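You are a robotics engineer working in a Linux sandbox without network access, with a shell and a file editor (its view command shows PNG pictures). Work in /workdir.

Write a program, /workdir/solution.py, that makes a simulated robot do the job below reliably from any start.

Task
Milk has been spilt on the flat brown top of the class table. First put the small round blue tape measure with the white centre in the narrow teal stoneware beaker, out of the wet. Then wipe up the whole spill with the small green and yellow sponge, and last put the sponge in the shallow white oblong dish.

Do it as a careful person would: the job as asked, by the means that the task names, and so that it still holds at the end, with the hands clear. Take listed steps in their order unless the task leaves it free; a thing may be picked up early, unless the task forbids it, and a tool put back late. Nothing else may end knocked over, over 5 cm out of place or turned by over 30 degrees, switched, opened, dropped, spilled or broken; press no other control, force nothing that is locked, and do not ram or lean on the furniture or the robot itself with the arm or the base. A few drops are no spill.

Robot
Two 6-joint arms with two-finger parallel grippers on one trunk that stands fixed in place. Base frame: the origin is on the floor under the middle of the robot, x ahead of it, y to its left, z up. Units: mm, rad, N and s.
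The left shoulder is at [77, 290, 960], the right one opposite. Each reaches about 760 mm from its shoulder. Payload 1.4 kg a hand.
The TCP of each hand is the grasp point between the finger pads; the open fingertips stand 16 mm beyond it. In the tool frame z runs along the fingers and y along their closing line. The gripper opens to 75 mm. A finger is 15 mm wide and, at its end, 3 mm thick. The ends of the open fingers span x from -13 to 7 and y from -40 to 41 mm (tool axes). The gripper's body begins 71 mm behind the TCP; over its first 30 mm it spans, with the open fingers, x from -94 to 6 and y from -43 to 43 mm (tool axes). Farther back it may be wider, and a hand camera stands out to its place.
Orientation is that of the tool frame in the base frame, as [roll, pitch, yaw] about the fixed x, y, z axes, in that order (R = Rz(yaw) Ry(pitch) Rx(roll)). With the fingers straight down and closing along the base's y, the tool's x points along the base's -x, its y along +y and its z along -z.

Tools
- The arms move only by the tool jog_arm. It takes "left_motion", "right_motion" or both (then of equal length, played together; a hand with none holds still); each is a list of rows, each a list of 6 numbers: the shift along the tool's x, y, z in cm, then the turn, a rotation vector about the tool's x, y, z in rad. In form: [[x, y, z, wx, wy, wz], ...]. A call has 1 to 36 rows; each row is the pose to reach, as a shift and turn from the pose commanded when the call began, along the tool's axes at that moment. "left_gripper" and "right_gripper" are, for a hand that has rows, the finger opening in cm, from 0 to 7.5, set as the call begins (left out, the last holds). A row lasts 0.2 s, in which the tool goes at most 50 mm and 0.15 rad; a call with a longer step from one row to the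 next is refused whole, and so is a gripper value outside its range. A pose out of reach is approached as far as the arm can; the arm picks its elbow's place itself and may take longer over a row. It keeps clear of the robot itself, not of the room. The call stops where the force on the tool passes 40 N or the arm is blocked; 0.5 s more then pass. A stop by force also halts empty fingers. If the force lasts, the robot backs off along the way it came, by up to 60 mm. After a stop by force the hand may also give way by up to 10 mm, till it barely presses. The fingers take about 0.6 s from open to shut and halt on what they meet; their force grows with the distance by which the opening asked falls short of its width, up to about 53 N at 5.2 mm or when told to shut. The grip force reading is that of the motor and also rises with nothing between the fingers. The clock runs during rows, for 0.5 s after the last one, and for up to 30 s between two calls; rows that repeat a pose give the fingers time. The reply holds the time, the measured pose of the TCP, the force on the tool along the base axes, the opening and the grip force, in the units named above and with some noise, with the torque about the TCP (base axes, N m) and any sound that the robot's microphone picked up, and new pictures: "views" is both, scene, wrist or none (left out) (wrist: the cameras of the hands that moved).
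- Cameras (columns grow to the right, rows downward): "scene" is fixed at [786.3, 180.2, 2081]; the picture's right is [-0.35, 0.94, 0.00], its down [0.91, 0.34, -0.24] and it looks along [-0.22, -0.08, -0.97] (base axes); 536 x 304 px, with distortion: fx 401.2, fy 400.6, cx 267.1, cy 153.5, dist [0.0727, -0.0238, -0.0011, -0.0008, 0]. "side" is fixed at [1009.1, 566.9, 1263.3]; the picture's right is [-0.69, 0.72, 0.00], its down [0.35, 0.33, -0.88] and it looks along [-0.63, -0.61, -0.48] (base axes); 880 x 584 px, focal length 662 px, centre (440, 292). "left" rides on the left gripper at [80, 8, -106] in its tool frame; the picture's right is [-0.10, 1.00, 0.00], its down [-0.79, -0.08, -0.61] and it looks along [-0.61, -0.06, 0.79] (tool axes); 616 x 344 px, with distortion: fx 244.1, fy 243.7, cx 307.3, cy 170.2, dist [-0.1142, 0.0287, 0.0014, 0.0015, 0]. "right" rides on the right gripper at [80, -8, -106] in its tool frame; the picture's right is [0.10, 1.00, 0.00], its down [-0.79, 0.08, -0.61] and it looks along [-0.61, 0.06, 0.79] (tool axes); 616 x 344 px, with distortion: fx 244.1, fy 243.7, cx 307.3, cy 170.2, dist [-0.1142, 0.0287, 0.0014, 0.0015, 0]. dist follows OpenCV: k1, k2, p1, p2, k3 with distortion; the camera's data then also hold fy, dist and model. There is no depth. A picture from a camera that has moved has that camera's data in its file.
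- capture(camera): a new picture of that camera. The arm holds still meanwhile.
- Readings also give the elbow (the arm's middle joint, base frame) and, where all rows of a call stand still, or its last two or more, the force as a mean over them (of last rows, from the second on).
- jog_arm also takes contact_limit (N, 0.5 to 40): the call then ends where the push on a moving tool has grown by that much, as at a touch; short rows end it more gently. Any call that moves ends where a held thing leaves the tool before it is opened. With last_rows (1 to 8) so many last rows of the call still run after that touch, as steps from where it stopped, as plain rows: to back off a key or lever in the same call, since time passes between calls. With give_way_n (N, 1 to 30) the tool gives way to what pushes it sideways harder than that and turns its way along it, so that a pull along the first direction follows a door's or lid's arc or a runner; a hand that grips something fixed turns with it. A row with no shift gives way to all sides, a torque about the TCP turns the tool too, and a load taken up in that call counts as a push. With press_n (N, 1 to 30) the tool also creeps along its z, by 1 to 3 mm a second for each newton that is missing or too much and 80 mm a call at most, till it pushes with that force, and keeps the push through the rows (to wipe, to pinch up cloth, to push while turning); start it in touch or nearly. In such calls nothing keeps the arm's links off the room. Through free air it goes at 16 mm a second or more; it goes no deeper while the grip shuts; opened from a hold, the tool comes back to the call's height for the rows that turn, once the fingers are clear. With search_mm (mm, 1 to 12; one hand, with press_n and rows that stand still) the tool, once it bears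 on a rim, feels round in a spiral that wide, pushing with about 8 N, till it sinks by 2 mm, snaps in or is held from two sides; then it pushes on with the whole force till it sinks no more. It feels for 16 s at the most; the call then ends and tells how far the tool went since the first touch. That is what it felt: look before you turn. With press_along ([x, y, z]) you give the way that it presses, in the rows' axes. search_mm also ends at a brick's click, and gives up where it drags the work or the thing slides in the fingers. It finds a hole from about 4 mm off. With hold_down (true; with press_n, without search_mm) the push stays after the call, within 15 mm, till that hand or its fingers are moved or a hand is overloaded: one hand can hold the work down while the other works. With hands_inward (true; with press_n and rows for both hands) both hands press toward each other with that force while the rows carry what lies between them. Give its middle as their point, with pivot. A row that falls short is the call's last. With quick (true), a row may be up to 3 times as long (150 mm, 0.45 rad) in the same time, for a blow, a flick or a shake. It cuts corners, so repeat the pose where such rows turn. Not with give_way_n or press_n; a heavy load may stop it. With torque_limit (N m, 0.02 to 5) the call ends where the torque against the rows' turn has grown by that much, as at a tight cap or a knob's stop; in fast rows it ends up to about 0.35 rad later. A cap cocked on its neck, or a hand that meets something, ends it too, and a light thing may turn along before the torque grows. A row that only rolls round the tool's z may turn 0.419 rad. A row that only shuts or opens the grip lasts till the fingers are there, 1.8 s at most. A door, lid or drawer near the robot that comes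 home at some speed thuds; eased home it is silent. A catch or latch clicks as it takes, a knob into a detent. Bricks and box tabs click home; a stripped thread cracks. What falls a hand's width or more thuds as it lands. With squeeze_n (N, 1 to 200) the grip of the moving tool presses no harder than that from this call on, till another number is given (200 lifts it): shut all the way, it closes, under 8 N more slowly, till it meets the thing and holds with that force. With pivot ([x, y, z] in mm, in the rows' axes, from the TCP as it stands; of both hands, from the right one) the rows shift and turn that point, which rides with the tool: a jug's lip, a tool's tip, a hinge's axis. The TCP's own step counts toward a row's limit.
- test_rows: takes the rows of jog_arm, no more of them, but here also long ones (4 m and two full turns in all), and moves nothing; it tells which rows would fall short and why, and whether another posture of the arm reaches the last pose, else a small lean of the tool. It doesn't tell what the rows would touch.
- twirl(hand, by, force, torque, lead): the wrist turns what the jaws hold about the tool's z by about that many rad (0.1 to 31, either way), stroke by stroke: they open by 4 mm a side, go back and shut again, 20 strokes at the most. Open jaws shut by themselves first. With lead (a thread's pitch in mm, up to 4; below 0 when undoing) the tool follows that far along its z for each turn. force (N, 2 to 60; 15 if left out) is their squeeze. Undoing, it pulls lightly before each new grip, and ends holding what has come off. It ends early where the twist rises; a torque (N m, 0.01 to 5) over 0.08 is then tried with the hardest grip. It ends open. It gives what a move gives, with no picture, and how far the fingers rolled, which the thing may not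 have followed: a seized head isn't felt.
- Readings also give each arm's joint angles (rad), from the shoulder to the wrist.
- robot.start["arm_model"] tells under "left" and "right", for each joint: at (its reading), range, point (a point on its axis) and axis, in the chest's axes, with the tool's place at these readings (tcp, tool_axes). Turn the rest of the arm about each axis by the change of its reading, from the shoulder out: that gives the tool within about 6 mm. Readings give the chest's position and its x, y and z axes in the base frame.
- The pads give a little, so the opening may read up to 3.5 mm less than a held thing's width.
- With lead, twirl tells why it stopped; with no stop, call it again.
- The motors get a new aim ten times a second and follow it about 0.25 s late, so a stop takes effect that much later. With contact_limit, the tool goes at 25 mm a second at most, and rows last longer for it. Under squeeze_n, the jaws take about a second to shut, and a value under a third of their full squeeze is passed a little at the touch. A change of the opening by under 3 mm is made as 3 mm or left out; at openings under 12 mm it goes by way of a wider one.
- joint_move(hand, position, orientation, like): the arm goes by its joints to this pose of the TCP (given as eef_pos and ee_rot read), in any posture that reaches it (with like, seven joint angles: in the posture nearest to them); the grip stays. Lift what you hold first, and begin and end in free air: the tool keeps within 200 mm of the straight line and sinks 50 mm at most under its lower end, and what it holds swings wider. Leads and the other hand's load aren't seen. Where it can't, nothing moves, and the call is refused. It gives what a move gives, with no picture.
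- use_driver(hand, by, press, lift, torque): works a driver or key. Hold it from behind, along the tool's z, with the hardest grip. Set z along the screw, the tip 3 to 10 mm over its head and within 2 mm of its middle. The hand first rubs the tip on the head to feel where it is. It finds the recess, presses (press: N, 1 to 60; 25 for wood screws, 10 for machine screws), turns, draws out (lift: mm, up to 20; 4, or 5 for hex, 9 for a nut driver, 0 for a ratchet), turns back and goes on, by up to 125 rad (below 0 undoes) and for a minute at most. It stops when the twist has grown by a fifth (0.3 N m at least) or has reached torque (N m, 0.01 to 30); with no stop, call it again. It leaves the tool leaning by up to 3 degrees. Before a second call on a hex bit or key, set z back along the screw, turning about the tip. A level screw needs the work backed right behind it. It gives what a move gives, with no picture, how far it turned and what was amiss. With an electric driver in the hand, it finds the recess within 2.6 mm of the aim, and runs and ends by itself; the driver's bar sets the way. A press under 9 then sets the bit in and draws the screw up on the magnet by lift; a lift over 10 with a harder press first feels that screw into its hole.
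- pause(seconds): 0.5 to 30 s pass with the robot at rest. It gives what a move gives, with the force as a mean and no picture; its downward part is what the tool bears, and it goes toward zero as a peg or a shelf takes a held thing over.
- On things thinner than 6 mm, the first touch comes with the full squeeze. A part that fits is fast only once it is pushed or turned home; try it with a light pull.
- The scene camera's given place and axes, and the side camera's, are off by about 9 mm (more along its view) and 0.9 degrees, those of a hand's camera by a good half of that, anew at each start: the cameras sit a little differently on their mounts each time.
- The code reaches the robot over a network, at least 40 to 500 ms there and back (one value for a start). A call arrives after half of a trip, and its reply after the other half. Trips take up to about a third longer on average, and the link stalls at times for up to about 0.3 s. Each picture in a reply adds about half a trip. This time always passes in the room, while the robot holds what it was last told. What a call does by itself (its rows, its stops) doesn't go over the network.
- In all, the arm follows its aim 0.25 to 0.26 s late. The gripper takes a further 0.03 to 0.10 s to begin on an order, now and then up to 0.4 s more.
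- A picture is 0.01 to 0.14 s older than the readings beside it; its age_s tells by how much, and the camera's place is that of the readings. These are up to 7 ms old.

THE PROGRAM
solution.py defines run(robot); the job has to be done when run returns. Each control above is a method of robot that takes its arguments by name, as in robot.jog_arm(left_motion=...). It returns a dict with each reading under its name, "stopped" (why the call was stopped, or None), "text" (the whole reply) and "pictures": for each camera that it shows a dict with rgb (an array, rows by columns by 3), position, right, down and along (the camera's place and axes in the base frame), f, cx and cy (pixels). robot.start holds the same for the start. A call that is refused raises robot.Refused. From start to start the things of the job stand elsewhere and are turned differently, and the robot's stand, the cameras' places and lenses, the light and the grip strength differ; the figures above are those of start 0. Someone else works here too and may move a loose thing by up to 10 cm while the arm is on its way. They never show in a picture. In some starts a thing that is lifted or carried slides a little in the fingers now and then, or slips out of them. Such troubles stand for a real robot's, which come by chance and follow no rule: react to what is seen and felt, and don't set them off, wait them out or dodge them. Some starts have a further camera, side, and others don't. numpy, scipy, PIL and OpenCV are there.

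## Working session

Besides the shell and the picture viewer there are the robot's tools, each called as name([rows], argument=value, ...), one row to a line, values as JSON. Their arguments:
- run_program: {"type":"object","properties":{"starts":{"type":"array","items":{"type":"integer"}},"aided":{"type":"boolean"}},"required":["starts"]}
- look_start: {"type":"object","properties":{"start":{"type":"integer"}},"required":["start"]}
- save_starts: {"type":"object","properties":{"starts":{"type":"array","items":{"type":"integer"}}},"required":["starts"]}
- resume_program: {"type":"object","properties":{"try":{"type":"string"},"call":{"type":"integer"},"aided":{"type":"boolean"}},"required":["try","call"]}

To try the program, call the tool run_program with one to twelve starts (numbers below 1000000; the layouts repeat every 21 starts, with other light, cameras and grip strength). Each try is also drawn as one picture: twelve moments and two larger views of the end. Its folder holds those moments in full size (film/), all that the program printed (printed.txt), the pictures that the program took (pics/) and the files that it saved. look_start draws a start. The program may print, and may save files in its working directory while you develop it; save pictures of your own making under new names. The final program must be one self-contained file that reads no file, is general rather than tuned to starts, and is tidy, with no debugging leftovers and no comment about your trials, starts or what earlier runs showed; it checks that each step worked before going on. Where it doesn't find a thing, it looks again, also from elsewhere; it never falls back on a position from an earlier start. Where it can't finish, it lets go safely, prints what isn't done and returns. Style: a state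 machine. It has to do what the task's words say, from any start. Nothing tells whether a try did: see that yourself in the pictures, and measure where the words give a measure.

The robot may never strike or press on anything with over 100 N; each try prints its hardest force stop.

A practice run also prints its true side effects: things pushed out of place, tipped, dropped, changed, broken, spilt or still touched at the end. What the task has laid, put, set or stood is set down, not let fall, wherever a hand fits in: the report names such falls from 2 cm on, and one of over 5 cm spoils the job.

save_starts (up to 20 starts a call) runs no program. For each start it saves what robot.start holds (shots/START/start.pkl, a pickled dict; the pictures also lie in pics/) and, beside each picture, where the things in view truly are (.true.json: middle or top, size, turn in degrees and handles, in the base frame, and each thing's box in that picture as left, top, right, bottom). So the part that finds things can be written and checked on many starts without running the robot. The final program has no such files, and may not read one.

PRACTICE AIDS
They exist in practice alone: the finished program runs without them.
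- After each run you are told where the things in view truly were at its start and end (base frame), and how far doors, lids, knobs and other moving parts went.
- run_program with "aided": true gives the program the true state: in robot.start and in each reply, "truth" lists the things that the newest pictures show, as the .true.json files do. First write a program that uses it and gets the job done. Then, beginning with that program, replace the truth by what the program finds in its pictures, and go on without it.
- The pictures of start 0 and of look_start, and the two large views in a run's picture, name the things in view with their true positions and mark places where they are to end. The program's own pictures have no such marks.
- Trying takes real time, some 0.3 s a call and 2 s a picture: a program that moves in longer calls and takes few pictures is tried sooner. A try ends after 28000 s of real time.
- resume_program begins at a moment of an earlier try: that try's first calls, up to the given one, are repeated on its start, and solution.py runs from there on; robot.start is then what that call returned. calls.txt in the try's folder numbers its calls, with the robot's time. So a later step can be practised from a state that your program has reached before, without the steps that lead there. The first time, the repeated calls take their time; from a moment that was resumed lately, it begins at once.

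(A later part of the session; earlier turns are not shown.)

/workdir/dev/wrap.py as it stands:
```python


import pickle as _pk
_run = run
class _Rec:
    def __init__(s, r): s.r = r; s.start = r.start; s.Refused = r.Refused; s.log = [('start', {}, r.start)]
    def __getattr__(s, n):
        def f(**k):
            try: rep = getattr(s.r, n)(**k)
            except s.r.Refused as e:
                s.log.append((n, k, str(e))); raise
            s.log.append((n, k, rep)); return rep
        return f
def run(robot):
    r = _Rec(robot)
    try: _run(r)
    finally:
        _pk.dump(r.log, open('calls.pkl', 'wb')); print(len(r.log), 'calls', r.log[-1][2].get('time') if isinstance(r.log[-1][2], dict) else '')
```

```bash
cd /workdir && wc -l src/*.py dev/*.py && cat mk.sh && cat src/p1.py
```

```text
   403 src/p1.py
   262 src/p2.py
   126 src/p3.py
   425 src/p4.py
    23 dev/a1.py
    20 dev/a2.py
    28 dev/a3.py
    50 dev/a4.py
    34 dev/a5.py
    40 dev/a6.py
    73 dev/a7.py
    25 dev/a8.py
    15 dev/common.py
    32 dev/e1.py
    31 dev/e2.py
    20 dev/e3.py
    18 dev/e4.py
    26 dev/e5.py
    31 dev/e6.py
    12 dev/j1.py
    31 dev/lib0.py
    30 dev/lib1.py
    13 dev/mont.py
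   266 dev/p2x.py
    12 dev/pm.py
    62 dev/rp.py
    12 dev/s6.py
  1216 dev/sol.py
    38 dev/t1.py
     8 dev/t2.py
    19 dev/t3.py
    12 dev/t4.py
    19 dev/t5.py
    28 dev/t6.py
    28 dev/t7.py
    43 dev/trk.py
    20 dev/viz.py
    18 dev/wrap.py
  3569 total
#!/bin/bash
cd /workdir; cat src/p1.py src/p2.py src/p3.py src/p4.py > dev/sol.py
if [ "$1" = pure ]; then cp dev/sol.py solution.py; else cat dev/sol.py dev/wrap.py > solution.py; fi
python3 -m py_compile solution.py && rm -rf __pycache__
"""Put the tape measure in the beaker, wipe up the milk, and put the sponge in the dish.

The arms and cameras are not where they are read to be, so one Kalman filter (World) estimates
their errors together with the places of the things, from outlines fitted in the pictures. The
arms (Arm) move in that corrected frame, and a state machine (Job) does and checks the steps.

Lengths are in mm, angles in rad and forces in N. A pose is a 4 x 4 matrix; a step is a shift
followed by a rotation vector.
"""
import copy
from dataclasses import dataclass
from enum import Enum, auto
from itertools import groupby, product

import cv2
import numpy as np
from numpy import radians
from numpy.linalg import inv, norm, solve
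from scipy.spatial.transform import Rotation

HANDS = ('left', 'right')
OPEN = 75.0                             # widest finger opening
TABLE_HEIGHT = 740.0                    # a usual table; the filter corrects it
CLUTTER_HEIGHT = 100.0                  # of the things that stand about on the table
WORK_AREA = ((330, 900), (-550, 550))   # x and y range in which things are looked for
STANDOFFS = (150, 80, 35, 0)            # distances at which the hand looks as it closes in
LET_GO = 5.0                            # by which the fingers open inside the beaker
WIPING_FORCE = 5.0


# ---------------------------------------------------------------- geometry

def turn(vector):
    return cv2.Rodrigues(np.asarray(vector, float))[0]


def frame(place=(0, 0, 0), rotation=np.eye(3)):
    pose = np.eye(4)
    pose[:3, :3], pose[:3, 3] = rotation, place
    return pose


def upright(place, yaw=0.0):
    return frame(place, turn([0, 0, yaw]))


def aim(place, yaw, pitch):
    """Tool pose with the fingers down, swung forward by pitch and headed along yaw."""
    return frame(place, turn([0, 0, yaw]) @ turn([0, np.pi - pitch, 0]))


def transform(pose, points):
    return np.asarray(points, float) @ pose[:3, :3].T + pose[:3, 3]


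def nudge(pose, step):
    return frame(pose[:3, 3] + step[:3], turn(step[3:]) @ pose[:3, :3])


def step_between(start, end):
    swing = Rotation.from_matrix(end[:3, :3] @ start[:3, :3].T).as_rotvec()
    return np.r_[end[:3, 3] - start[:3, 3], swing]


def spread(shift, swing):
    """Standard deviations of a step; swing is given in degrees."""
    return np.r_[np.broadcast_to(shift, 3), radians(np.broadcast_to(swing, 3))]


def slab(length, width, corner, z):
    """Outline of a level rectangle with round corners; a circle if they take it all up."""
    angle = (np.arange(48) + 0.5) * np.pi / 24
    way = np.c_[np.cos(angle), np.sin(angle)]
    outline = corner * way + np.sign(way) * (length / 2 - corner, width / 2 - corner)
    return np.c_[outline, np.full(48, z)]


def ring(radius, z):
    return slab(2 * radius, 2 * radius, radius, z)


class Chain:
    """Kinematics of one arm."""

    def __init__(self, model, chest):
        self.used = [i for i, axis in enumerate(model['axis']) if norm(axis) > 0.5]
        self.rest = np.array(model['at'])[self.used]
        self.limits = np.array(model['range'])[self.used].T
        self.points = transform(chest, model['point'])[self.used]
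        axes = np.array(model['axis'])[self.used] @ chest[:3, :3].T
        self.axes = axes / norm(axes, axis=1, keepdims=True)
        tool_axes = Rotation.from_matrix(np.transpose(model['tool_axes'])).as_matrix()
        self.tool = chest @ frame(model['tcp'], tool_axes)

    def links(self, joints):
        poses = [np.eye(4)]
        for point, axis, angle in zip(self.points, self.axes, joints - self.rest):
            rotation = turn(axis * angle)
            poses.append(poses[-1] @ frame(point - rotation @ point, rotation))
        return poses[1:]

    def pose(self, joints):
        return self.links(joints)[-1] @ self.tool

    def jacobian(self, joints):
        links = self.links(joints)
        axes = np.array([link[:3, :3] @ axis for link, axis in zip(links, self.axes)])
        points = np.array([transform(link, point) for link, point in zip(links, self.points)])
        return np.c_[np.cross(axes, (links[-1] @ self.tool)[:3, 3] - points), axes].T

    def solve(self, pose, joints, offsets):
        """Joint angles near the given ones that come nearest to the pose, and their miss."""
        limits = self.limits + offsets + [[0.03], [-0.03]]
        weight = np.repeat([1.0, 200.0], 3)
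        for _ in range(30):
            miss = weight * step_between(self.pose(joints), pose)
            if norm(miss) < 0.05:
                break
            slope = weight[:, None] * self.jacobian(joints)
            change = solve(slope.T @ slope + 25 * np.eye(6), slope.T @ miss)
            joints = np.clip(joints + change * 0.4 / max(0.4, abs(change).max()), *limits)
        return joints, norm(miss)


# ---------------------------------------------------------------- pictures

@dataclass
class Reading:
    """What the motors of one arm tell."""
    hand: str
    joints: np.ndarray
    tool: np.ndarray
    gap: float

    @classmethod
    def of(cls, reply, hand, chain):
        rotation = Rotation.from_euler('xyz', reply[f'{hand}_ee_rot']).as_matrix()
        return cls(hand, np.array(reply[f'{hand}_joint angles'])[chain.used],
                   frame(reply[f'{hand}_eef_pos'], rotation), reply[f'{hand}_finger_gap'])


def log_colour(rgb):
    return np.log(rgb + 8)


def sample(image, pixels):
    pixels = np.asarray(pixels, np.float32)
    return cv2.remap(image, pixels[..., 0], pixels[..., 1], cv2.INTER_LINEAR,
                     borderMode=cv2.BORDER_REPLICATE)


class Picture:
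    """One picture with its lens, its camera's given pose and, on a hand, that arm's reading."""

    def __init__(self, camera, reply, reading=None):
        self.camera, self.reading, data = camera, reading, reply['pictures'][camera]
        self.rgb = np.asarray(data['rgb'], np.float32)
        axes = np.transpose([data['right'], data['down'], data['along']])
        self.given = frame(data['position'], Rotation.from_matrix(axes).as_matrix())
        self.focal = np.array([data['f'], data.get('fy', data['f'])])
        self.centre = np.array([data['cx'], data['cy']])
        self.distortion = np.array(data.get('dist', np.zeros(5)), float)
        self.hidden = np.zeros(self.rgb.shape[:2], np.uint8)

    def project(self, points):
        """Pixels of points given in the camera's frame."""
        x, y = np.clip(points[:, :2] / np.maximum(points[:, 2:], 1), -2.5, 2.5).T
        k1, k2, p1, p2, k3 = self.distortion
        r = x * x + y * y
        gain = 1 + r * (k1 + r * (k2 + r * k3))
        bent = np.c_[x * gain + 2 * p1 * x * y + p2 * (r + 2 * x * x),
                     y * gain + 2 * p2 * x * y + p1 * (r + 2 * y * y)]
        return bent * self.focal + self.centre

    def rays(self, pixels):
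        bent = (np.reshape(pixels, (-1, 1, 2)) - self.centre) / self.focal
        straight = cv2.undistortPoints(bent, np.eye(3), self.distortion)[:, 0]
        return np.c_[straight, np.ones(len(straight))]

    def shows(self, pixels):
        """Which pixels lie well inside the picture and are not behind the hand."""
        rows, columns = self.hidden.shape
        inside = np.clip(pixels, 4, (columns - 5, rows - 5))
        column, row = inside.round().astype(int).T
        return (inside == pixels).all(axis=1) & (self.hidden[row, column] == 0)

    def silhouette(self, points, margin=0):
        """Mask of the convex hull of points given in the camera's frame."""
        mask = np.zeros_like(self.hidden)
        hull = cv2.convexHull(self.project(points).round().astype(np.int32))
        cv2.fillConvexPoly(mask, hull, 1)
        if margin:
            cv2.polylines(mask, [hull], True, int(margin > 0), 2 * abs(margin))
        return mask

    def balance(self, table_pixels):
        """Split the picture into its tints and its brightness against the table's."""
        red, green, blue = np.moveaxis(log_colour(cv2.GaussianBlur(self.rgb, (0, 0), 0.8)), 2, 0)
        table = sample(green, table_pixels[None]) if len(table_pixels) > 50 else green
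        self.red, self.blue, self.light = red - green, blue - green, green - np.median(table)
        self.bare = brownness(self.red, self.blue) > 0


# ---------------------------------------------------------------- the things

@dataclass
class Shape:
    """A convex body of one colour, with its origin at the middle of the thing's foot."""
    corners: np.ndarray
    channel: tuple      # weights of log R, G and B: the sum rises from the background inward
    likeness: object    # of a picture's red, blue and light: above 0 for the thing's colour
    oblong: bool = False
    rigid: bool = True      # keeps its shape in the fingers
    glossy: bool = False    # has highlights at its edges

    def contrast(self, rgb):
        return log_colour(rgb) @ np.float32(self.channel)

    def in_front(self, pose):
        return transform(pose, self.corners)[:, 2].min() > 30

    def outline(self, picture, pose, count=72):
        """Points of the body on its outline in the picture, and their ways along it."""
        seen = transform(pose, self.corners)
        hull = cv2.convexHull(np.float32(1000 * seen[:, :2] / seen[:, 2:]), returnPoints=False)
        start, end = hull[:, 0], np.roll(hull[:, 0], -1)
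        pixels = picture.project(seen)
        run = np.r_[0, np.cumsum(norm(pixels[end] - pixels[start], axis=1) + 1e-6)]
        side, share = np.divmod(np.interp((np.arange(count) + 0.5) * run[-1] / count,
                                          run, np.arange(len(run))), 1)
        start, end = start[side.astype(int)], end[side.astype(int)]
        ways = self.corners[end] - self.corners[start]
        return self.corners[start] + share[:, None] * ways, ways


class Fingers:
    """The two wedge-shaped fingers at one opening, in the tool's frame."""
    Z = np.array([13, 10, 4, -4, -14, -26, -38, -50.0])
    BACK = 6.8
    FRONT = np.array([-2, -6.1, -12, -18.8, -25.1, -32.7, -40.8, -50.6])
    THICKNESS = np.array([1.9, 3, 3.9, 5.5, 7.2, 12.2, 17.3, 22.3])
    glossy = False

    def __init__(self, gap):
        self.gap = gap

    def ridges(self, side):
        """The long edges of one finger: outer back, inner front, inner back and outer front."""
        inner = np.full(len(self.Z), side * self.gap / 2)
        outer, back = inner + side * self.THICKNESS, np.full(len(self.Z), self.BACK)
        return [np.c_[x, y, self.Z] for x, y in
                ((back, outer), (self.FRONT, inner), (back, inner), (self.FRONT, outer))]

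    @staticmethod
    def contrast(rgb):
        red, green, blue = np.moveaxis(log_colour(rgb), -1, 0)
        bright = np.maximum(log_colour(rgb).max(axis=-1) - np.log(70), 0)
        return -np.minimum(abs(red - green - 0.06) + abs(blue - green + 0.03) + bright, 0.7)

    @staticmethod
    def in_front(pose):
        return True

    def outline(self, picture, pose):
        points, ways = [], []
        for side in (-1, 1):
            outer, inner = self.ridges(side)[:2]
            for ridge, sense in ((outer, side), (inner[1:-1], -side)):
                for share in (0.25, 0.75):
                    points += list(ridge[:-1] + share * np.diff(ridge, axis=0))
                    ways += list(sense * np.diff(ridge, axis=0))
            points.append([self.BACK - 1, side * (self.gap / 2 + 1.5), self.Z[0] + 1])
            ways.append([0, 1, 0])
        return np.array(points), np.array(ways, float)

    def points(self):
        """Points along all the long edges of both fingers."""
        ridges = np.array([self.ridges(side) for side in (-1, 1)]).reshape(8, -1, 3)
        return np.concatenate([ridges, (ridges[:, 1:] + ridges[:, :-1]) / 2], axis=1).reshape(-1, 3)

    def parts(self):
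        """Convex pieces that cover what the hand's own camera sees of the hand."""
        rail = list(product((-60, 8), (-75, 75), (-56, -80)))
        return [np.array(rail, float)] + [np.vstack(self.ridges(side)) for side in (-1, 1)]


CAMERA = np.array(list(product((65, 95), (-22, 22), (-92, -122))), float)    # in the tool's frame


def least(*maps):
    return np.minimum.reduce(maps)


TAPE_RADIUS, TAPE_HEIGHT = 26.2, 16.0
BEAKER_HEIGHT, BEAKER_MOUTH = 85.2, 37.5
SPONGE_SIZE = (94.3, 64.1, 32.0)
DISH_INSIDE, DISH_FLOOR = (144.0, 84.0), 6.0


def brownness(red, blue):
    return least(red - 0.18, 0.8 - red, -0.2 - blue, 0.35 - abs(blue + 1.3 * red))


def whiteness(red, blue, light):
    return least(0.4 * (light + 0.5 * (blue - red)), 3 * (0.27 - abs(red - 0.02)), 3 * (blue + 0.35))


def greenness(red, blue, light):
    return least(-0.05 - red, 3 * (-0.1 - blue), 3 * (blue + 1.1))


def tealness(red, blue, light):
    return least(0.08 - red, 3 * (0.4 - abs(blue + 0.2)), 3 * (0.45 - light))


def blueness(red, blue, light):
    return least(0.7 * (blue - red - 0.05), 3 * (blue + 0.15), 3 * (0.1 - red))


SHAPES = {
    'sponge': Shape(np.vstack([slab(*SPONGE_SIZE[:2], 8.4, 26), slab(*SPONGE_SIZE[:2], 8.4, 30),
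                               slab(90.3, 60.1, 8.4, SPONGE_SIZE[2])]),
                    (-1, 1, 0), greenness, oblong=True, rigid=False),
    'dish': Shape(np.vstack([slab(156.5, 96, 2, 0), slab(160.5, 100, 2, 15.4)]),
                  (-0.9, 0.2, 1), whiteness, oblong=True),
    'beaker': Shape(np.vstack([ring(29, 0), ring(30.2, 10), ring(42.5, BEAKER_HEIGHT - 1),
                               ring(41.5, BEAKER_HEIGHT)]),
                    (-1, 0.6, 0.4), tealness, glossy=True),
    'tape': Shape(np.vstack([ring(TAPE_RADIUS - 1.5, 0), ring(TAPE_RADIUS, 1.5),
                             ring(TAPE_RADIUS, 14.5), ring(TAPE_RADIUS - 1.5, TAPE_HEIGHT)]),
                  (-1, 0, 1), blueness),
}


# ---------------------------------------------------------------- fitting outlines

@dataclass
class Sighting:
    """A body's pose in a camera's frame, as its outline in one picture tells it."""
    pose: np.ndarray
    rest: np.ndarray         # the step from pose that the outline alone would ask for
    covariance: np.ndarray
    visible: float           # share of the outline that is in view
    support: float           # share of that part which lies on an edge in the picture
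    colour: float = 1.0      # share of the body that has the right colour


def ramp(profiles):
    """How much of its first colour, against its last, each point of a profile has."""
    rise = profiles - profiles[:, -1:]
    return ((rise * rise[:, :1]).sum(axis=2) / ((rise[:, :1] ** 2).sum(axis=2) + 1e-6)).clip(0, 1)


def find_edges(picture, shape, pixels, normals, reach):
    """Offsets along the outward normals to the body's edge, and where there is one."""
    offsets = np.arange(-reach - 4, reach + 4.1, 0.5)
    lines = pixels[:, None] + offsets[:, None] * normals[:, None]
    across = (normals[:, ::-1] * (-1, 1))[:, None]
    colours = sum(sample(picture.rgb, lines + k * across) for k in (-1, 0, 1)) / 3
    contrast = shape.contrast(colours)
    drop = (contrast[:, :-8] - contrast[:, 8:])[:, 4:-4]
    best, each = np.argmax(drop - 0.005 * abs(offsets[8:-8]), axis=1), np.arange(len(pixels))
    window = each[:, None], best[:, None] + np.arange(2, 15)
    inside = ramp(colours[window])
    if shape.glossy:
        inside = np.maximum(inside, ramp(contrast[window][..., None]))
    return offsets[best + 8] + (inside.sum(axis=1) - 6.5) / 2, drop[each, best] > 0.13


def fit_outline(picture, shape, guess, covariance, reach):
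    """Draw the body's outline onto the edges within reach (pixels); None if it is out of view."""
    stiffness, step = inv(covariance), np.zeros(6)
    for reach in np.r_[np.geomspace(reach, 3, 5), 3].round():
        pose = nudge(guess, step)
        if not shape.in_front(pose):
            return None
        points, ways = shape.outline(picture, pose)
        seen = transform(pose, points)
        pixels = picture.project(seen)
        along = picture.project(transform(pose, points + 0.01 * ways)) - pixels
        normals = along[:, ::-1] * (1, -1) / (norm(along, axis=1, keepdims=True) + 1e-9)
        offsets, found = find_edges(picture, shape, pixels, normals, reach)
        visible = picture.shows(pixels)
        found &= visible
        if found.sum() < 12:
            return None
        pull = np.transpose([((picture.project(seen + axis) - pixels) * normals).sum(axis=1)
                             for axis in 0.1 * np.eye(3)]) / 0.1
        slope = np.c_[pull, np.cross(seen - pose[:3, 3], pull)]
        change = np.zeros(6)
        for _ in range(4):
            weight = found / (1 + ((offsets - slope @ change) / (reach / 3)) ** 2) ** 2 / 2
            firmness = slope.T @ (weight[:, None] * slope)
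            change = solve(firmness + stiffness, slope.T @ (weight * offsets) - stiffness @ step)
        step += change
    offsets -= slope @ change
    own = inv(firmness + np.diag(spread(300, 60) ** -2))
    ray = pose[:3, 3] / norm(pose[:3, 3])
    flaws = np.diag(spread(0.4 + 0.001 * pose[2, 3], 0.7) ** 2)
    flaws[:3, :3] += np.outer(ray, ray) * (pose[2, 3] * (0.004 + 0.6 / np.ptp(pixels, axis=0).max())) ** 2
    tolerance = 0.6 + 0.7 * picture.focal[0] / pose[2, 3]
    return Sighting(nudge(guess, step), own @ slope.T @ (weight * offsets), own + flaws,
                    visible.mean(), (found & (abs(offsets) < tolerance)).sum() / visible.sum())
```

```bash
cd /workdir && cat src/p2.py
```

```text
# ---------------------------------------------------------------- the estimate of everything

STANDING = spread((100, 100, 0.5), (0.3, 0.3, 20))    # a thing just found on the table
FALLEN = spread((100, 100, 12), (12, 12, 20))         # one that may lie on or against another
IN_HAND = spread((4, 0.7, 4), (2, 8, 2))            # a slide in the fingers, in the tool's axes
DRIFT = spread((0.5, 0.5, 0), (0, 0, 0.25))         # from one picture to the next


def in_work_area(place):
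    return all(low < at < high for at, (low, high) in zip(place, WORK_AREA))


def patches(picture, likeness):
    """Borders of the patches, in view as a whole, that a likeness forms at several levels."""
    for level in (0, 0.06, 0.12, 0.18, 0.24, 0.3):
        mask = cv2.morphologyEx(np.uint8(likeness > level), cv2.MORPH_OPEN, np.ones((3, 3)))
        for border in cv2.findContours(mask, cv2.RETR_LIST, cv2.CHAIN_APPROX_NONE)[0]:
            if len(border) >= 20 and picture.shows(border[:, 0]).mean() > 0.85:
                yield border


class World:
    """Kalman filter over joint offsets, camera mounts, the table's height and the things."""

    def __init__(self, chains):
        spreads = {'table': [10.0], 'scene': spread(12, 1.0)}
        for hand in HANDS:
            spreads[hand] = spread(5.5, 0.5)
            spreads[f'{hand} joints'] = radians([1.0, 1.6, 1.6, 2.4, 2.4, 2.8])
        spreads.update({name: STANDING for name in SHAPES})
        ends = np.cumsum([len(values) for values in spreads.values()])
        self.slots = {name: np.arange(end - len(spreads[name]), end)
                      for name, end in zip(spreads, ends)}
        self.mean = np.zeros(ends[-1])
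        self.covariance = np.diag(np.concatenate(list(spreads.values())) ** 2)
        self.chains = chains
        self.anchors = {}     # pose of each known thing on the table or in the hand
        self.holders = {}     # the Arm that holds a thing
        self.fallen = set()   # things that need not stand flat on the table
        self.recent = []      # the last few pictures

    def part(self, name):
        return self.mean[self.slots[name]]

    @property
    def table(self):
        return TABLE_HEIGHT + self.part('table')[0]

    def tool(self, reading):
        """True pose of the tool at this reading."""
        chain, offsets = self.chains[reading.hand], self.part(f'{reading.hand} joints')
        return chain.pose(reading.joints + offsets) @ inv(chain.pose(reading.joints)) @ reading.tool

    def camera(self, picture):
        """True pose of the camera that took this picture."""
        pose = picture.given @ nudge(np.eye(4), self.part(picture.camera))
        if picture.reading:
            pose = self.tool(picture.reading) @ inv(picture.reading.tool) @ pose
        return pose

    def relative(self, name):
        """Pose of a thing on the table or, if it is held, in the tool's frame."""
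        return nudge(self.anchors[name], self.part(name))

    def pose(self, name):
        holder = self.holders.get(name)
        base = self.tool(holder.reading) if holder else frame((0, 0, self.table))
        return base @ self.relative(name)

    def place(self, name, anchor, deviations, holder=None):
        """Start afresh with a thing: on the table, or in the hand of holder."""
        slots = self.slots[name]
        self.anchors[name], self.holders[name] = anchor, holder
        self.mean[slots] = self.covariance[slots] = self.covariance[:, slots] = 0
        self.loosen(name, deviations)

    def loosen(self, name, deviations):
        self.covariance[self.slots[name], self.slots[name]] += np.square(deviations)

    def on_plane(self, picture, pixels, height=0.0):
        """Where the rays of these pixels meet a level plane over the table."""
        camera = self.camera(picture)
        rays = picture.rays(pixels) @ camera[:3, :3].T
        drop = camera[2, 3] - self.table - height
        return camera[:3, 3] + rays * drop / np.maximum(-rays[:, 2:], 1e-3)

    def pixels(self, picture, points):
        return picture.project(transform(inv(self.camera(picture)), points))

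    def predict(self, picture, name):
        """Pose of a thing (or the fingers) in the camera's frame, and its slope by the state."""
        def in_camera():
            body = self.tool(picture.reading) if name == 'fingers' else self.pose(name)
            return inv(self.camera(picture)) @ body

        pose, slope = in_camera(), np.zeros((6, len(self.mean)))
        for key in (picture.camera, f'{picture.camera} joints', 'table', name):
            for index in self.slots.get(key, ()):
                self.mean[index] += 1e-4
                slope[:, index] = step_between(pose, in_camera()) / 1e-4
                self.mean[index] -= 1e-4
        return pose, slope

    def absorb(self, picture, name, sighting):
        """Take a sighting into the estimate, unless it is too far from what was expected."""
        before = self.mean.copy()
        for _ in range(2):
            pose, slope = self.predict(picture, name)
            news = step_between(pose, sighting.pose) + sighting.rest + slope @ (self.mean - before)
            weight = inv(slope @ self.covariance @ slope.T + sighting.covariance)
            if news @ weight @ news > 30:
                self.mean = before
                return False
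            gain = self.covariance @ slope.T @ weight
            self.mean = before + gain @ news
        self.covariance -= gain @ slope @ self.covariance
        self.covariance = (self.covariance + self.covariance.T) / 2
        return True

    def sight(self, picture, name, margin=None):
        """Fit an outline where it is expected, give or take margin or what is still unknown."""
        shape = Fingers(picture.reading.gap) if name == 'fingers' else SHAPES[name]
        guess, slope = self.predict(picture, name)
        covariance = slope @ self.covariance @ slope.T + np.diag(spread(0.5, 0.3) ** 2)
        margin = margin or 2 * np.sqrt(covariance[0, 0] + covariance[1, 1])
        reach = np.clip(margin * picture.focal[0] / norm(guess[:3, 3]), 4, 20)
        sighting = fit_outline(picture, shape, guess, covariance, reach)
        if sighting and name != 'fingers':
            body = picture.silhouette(transform(sighting.pose, shape.corners), -1) > picture.hidden
            alike = shape.likeness(picture.red[body], picture.blue[body], picture.light[body]) > 0
            sighting.colour = alike.sum() / max(body.sum(), 1)
        return sighting

    def track(self, picture, name):
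        """Look for a known thing where it is expected."""
        sighting = self.sight(picture, name)
        return bool(sighting and sighting.visible > 0.35 and sighting.support > 0.65
                    and sighting.colour > 0.7 and self.absorb(picture, name, sighting))

    def guesses(self, picture, name):
        """Poses on the table at which whole patches of the thing's colour and size lie."""
        shape, found = SHAPES[name], []
        height = (shape.corners[:, 2].min() + shape.corners[:, 2].max()) / 2
        for patch in patches(picture, shape.likeness(picture.red, picture.blue, picture.light)):
            rim = self.on_plane(picture, patch, height)
            middle, sides, angle = cv2.minAreaRect(np.float32(rim[:, :2]))
            if in_work_area(middle):
                yaw = radians(angle + 90 * (sides[0] < sides[1])) if shape.oblong else 0.0
                guess = upright((*middle, 0), yaw)
                body = self.pixels(picture, transform(guess, shape.corners) + (0, 0, self.table))
                fill = cv2.contourArea(patch) / cv2.contourArea(cv2.convexHull(np.float32(body)))
                if 0.35 < fill < 1.7 and all(norm(guess - other) > 5 for other in found):
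                    found.append(guess)
        return found

    def search(self, picture, name):
        """Look for a thing all over the picture; if it is not where it was, it has moved."""
        deviations, matches = FALLEN if name in self.fallen else STANDING, []
        for guess in self.guesses(picture, name):
            trial = copy.copy(self)
            trial.mean, trial.covariance = self.mean.copy(), self.covariance.copy()
            trial.anchors, trial.holders = dict(self.anchors), dict(self.holders)
            trial.place(name, guess, deviations)
            sighting = trial.sight(picture, name, margin=15)
            if (sighting and sighting.visible > 0.8 and sighting.support > 0.73
                    and sighting.colour > 0.75 and trial.absorb(picture, name, sighting)):
                matches.append((sighting, trial.relative(name)))
        if not matches:
            return False
        sighting, anchor = max(matches, key=lambda match: match[0].support * match[0].colour)
        if name in self.anchors and self.absorb(picture, name, sighting):
            return True
        self.place(name, anchor, deviations)
        return self.absorb(picture, name, sighting)

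    def prepare(self, picture):
        """Calibrate a hand's camera by its fingers, mask the hand and balance the colours."""
        if picture.reading:
            self.loosen(f'{picture.camera} joints', radians(0.08))
            if picture.reading.gap > OPEN - 3:
                self.track(picture, 'fingers')
            tool = inv(self.camera(picture)) @ self.tool(picture.reading)
            for part in Fingers(picture.reading.gap).parts():
                picture.hidden |= picture.silhouette(transform(tool, part), 4)
        grid = np.array(list(product(range(380, 720, 10), range(-350, 450, 10), [self.table])))
        pixels = self.pixels(picture, grid)
        picture.balance(pixels[picture.shows(pixels)])

    def cover(self, picture, name, margin):
        """Mask of the pixels that a thing, from its foot to its top, takes up."""
        corners = SHAPES[name].corners
        pose = inv(self.camera(picture)) @ self.pose(name)
        if not SHAPES[name].in_front(pose):
            return np.zeros_like(picture.hidden)
        return picture.silhouette(transform(pose, np.r_[corners, corners * (1, 1, 0)]), margin)

    def observe(self, picture, wanted=()):
        """Take in a picture and tell which things it shows. Wanted ones are searched for."""
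        self.prepare(picture)
        self.recent = self.recent[-7:] + [picture]
        seen = set()
        for name, holder in self.holders.items():
            if holder and holder.hand == picture.camera:
                if SHAPES[name].rigid:
                    self.loosen(name, IN_HAND)
                    seen |= {name} if self.track(picture, name) else set()
                picture.hidden |= self.cover(picture, name, 3 if name in seen else 10)
        for name in SHAPES:
            if name in self.anchors and not self.holders[name]:
                self.loosen(name, DRIFT * (4 if name in wanted else 1))
                seen |= {name} if self.track(picture, name) else set()
        return seen | {name for name in wanted if name not in seen and self.search(picture, name)}

    def forget(self, name):
        del self.anchors[name], self.holders[name]

    def crowded(self, points, own=None, milk=None):
        """Which points may lie in something: no recent picture shows bare table behind them."""
        free = points[:, 2] > self.table + CLUTTER_HEIGHT
        for picture in self.recent:
            clear = picture.bare | (self.cover(picture, own, 3) > 0 if own else False)
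            if milk is not None:
                puddle = np.c_[milk, np.full(len(milk), self.table)]
                clear |= picture.silhouette(transform(inv(self.camera(picture)), puddle), 3) > 0
            pixels = self.pixels(picture, points)
            free |= picture.shows(pixels) & (sample(np.float32(clear), pixels[None])[0] > 0.9)
        return ~free

    def puddles(self, picture):
        """Outlines (x, y) of broad, evenly white patches on bare table, the largest first."""
        dish, outlines = self.cover(picture, 'dish', 0) > 0, []
        for patch in patches(picture, whiteness(picture.red, picture.blue, picture.light + 0.2)):
            inside = cv2.fillPoly(np.zeros_like(picture.hidden), [patch], 1)
            core = cv2.erode(inside, np.ones((5, 5))) > 0
            around = cv2.dilate(inside, np.ones((11, 11))) > cv2.dilate(inside, np.ones((5, 5)))
            outline = cv2.convexHull(np.float32(self.on_plane(picture, patch)[:, :2]))[:, 0]
            middle, sides, _ = cv2.minAreaRect(outline)
            if (in_work_area(middle) and min(sides) > 40 and picture.shows(patch[:, 0]).all()
                    and core.any() and not dish[core].any() and picture.bare[around].mean() > 0.8
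                    and np.ptp(np.percentile(picture.light[core], (15, 85))) < 0.06
                    and np.median(picture.red[around]) > np.median(picture.red[core]) + 0.08):
                outlines.append(outline)
        return sorted(outlines, key=cv2.contourArea, reverse=True)

    def film(self, pictures, milk):
        """Area of what is left of a puddle: paler than the table round it in all that show it."""
        low, high = milk.min(axis=0) - 40, milk.max(axis=0) + 40
        cells = np.array(list(product(*map(np.arange, low, high, (2, 2)))), float)
        outside = -np.array([cv2.pointPolygonTest(milk, cell, True) for cell in cells])
        basis = np.c_[cells - cells.mean(axis=0), np.ones(len(cells))]
        pale = np.full(len(cells), np.inf)
        for picture in pictures:
            pixels = self.pixels(picture, np.c_[cells, np.full(len(cells), self.table)])
            shown = picture.shows(pixels)
            tint = sample(picture.blue - picture.red, pixels[None])[0]
            dry = shown & (outside > 10) & (sample(np.uint8(picture.bare), pixels[None])[0] > 0)
            if dry.sum() > 200:
                table = basis @ np.linalg.lstsq(basis[dry], tint[dry], rcond=None)[0]
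                pale[shown] = np.minimum(pale, tint - table)[shown]
        return 4.0 * np.sum((pale > 0.12) & (outside < 6))
```

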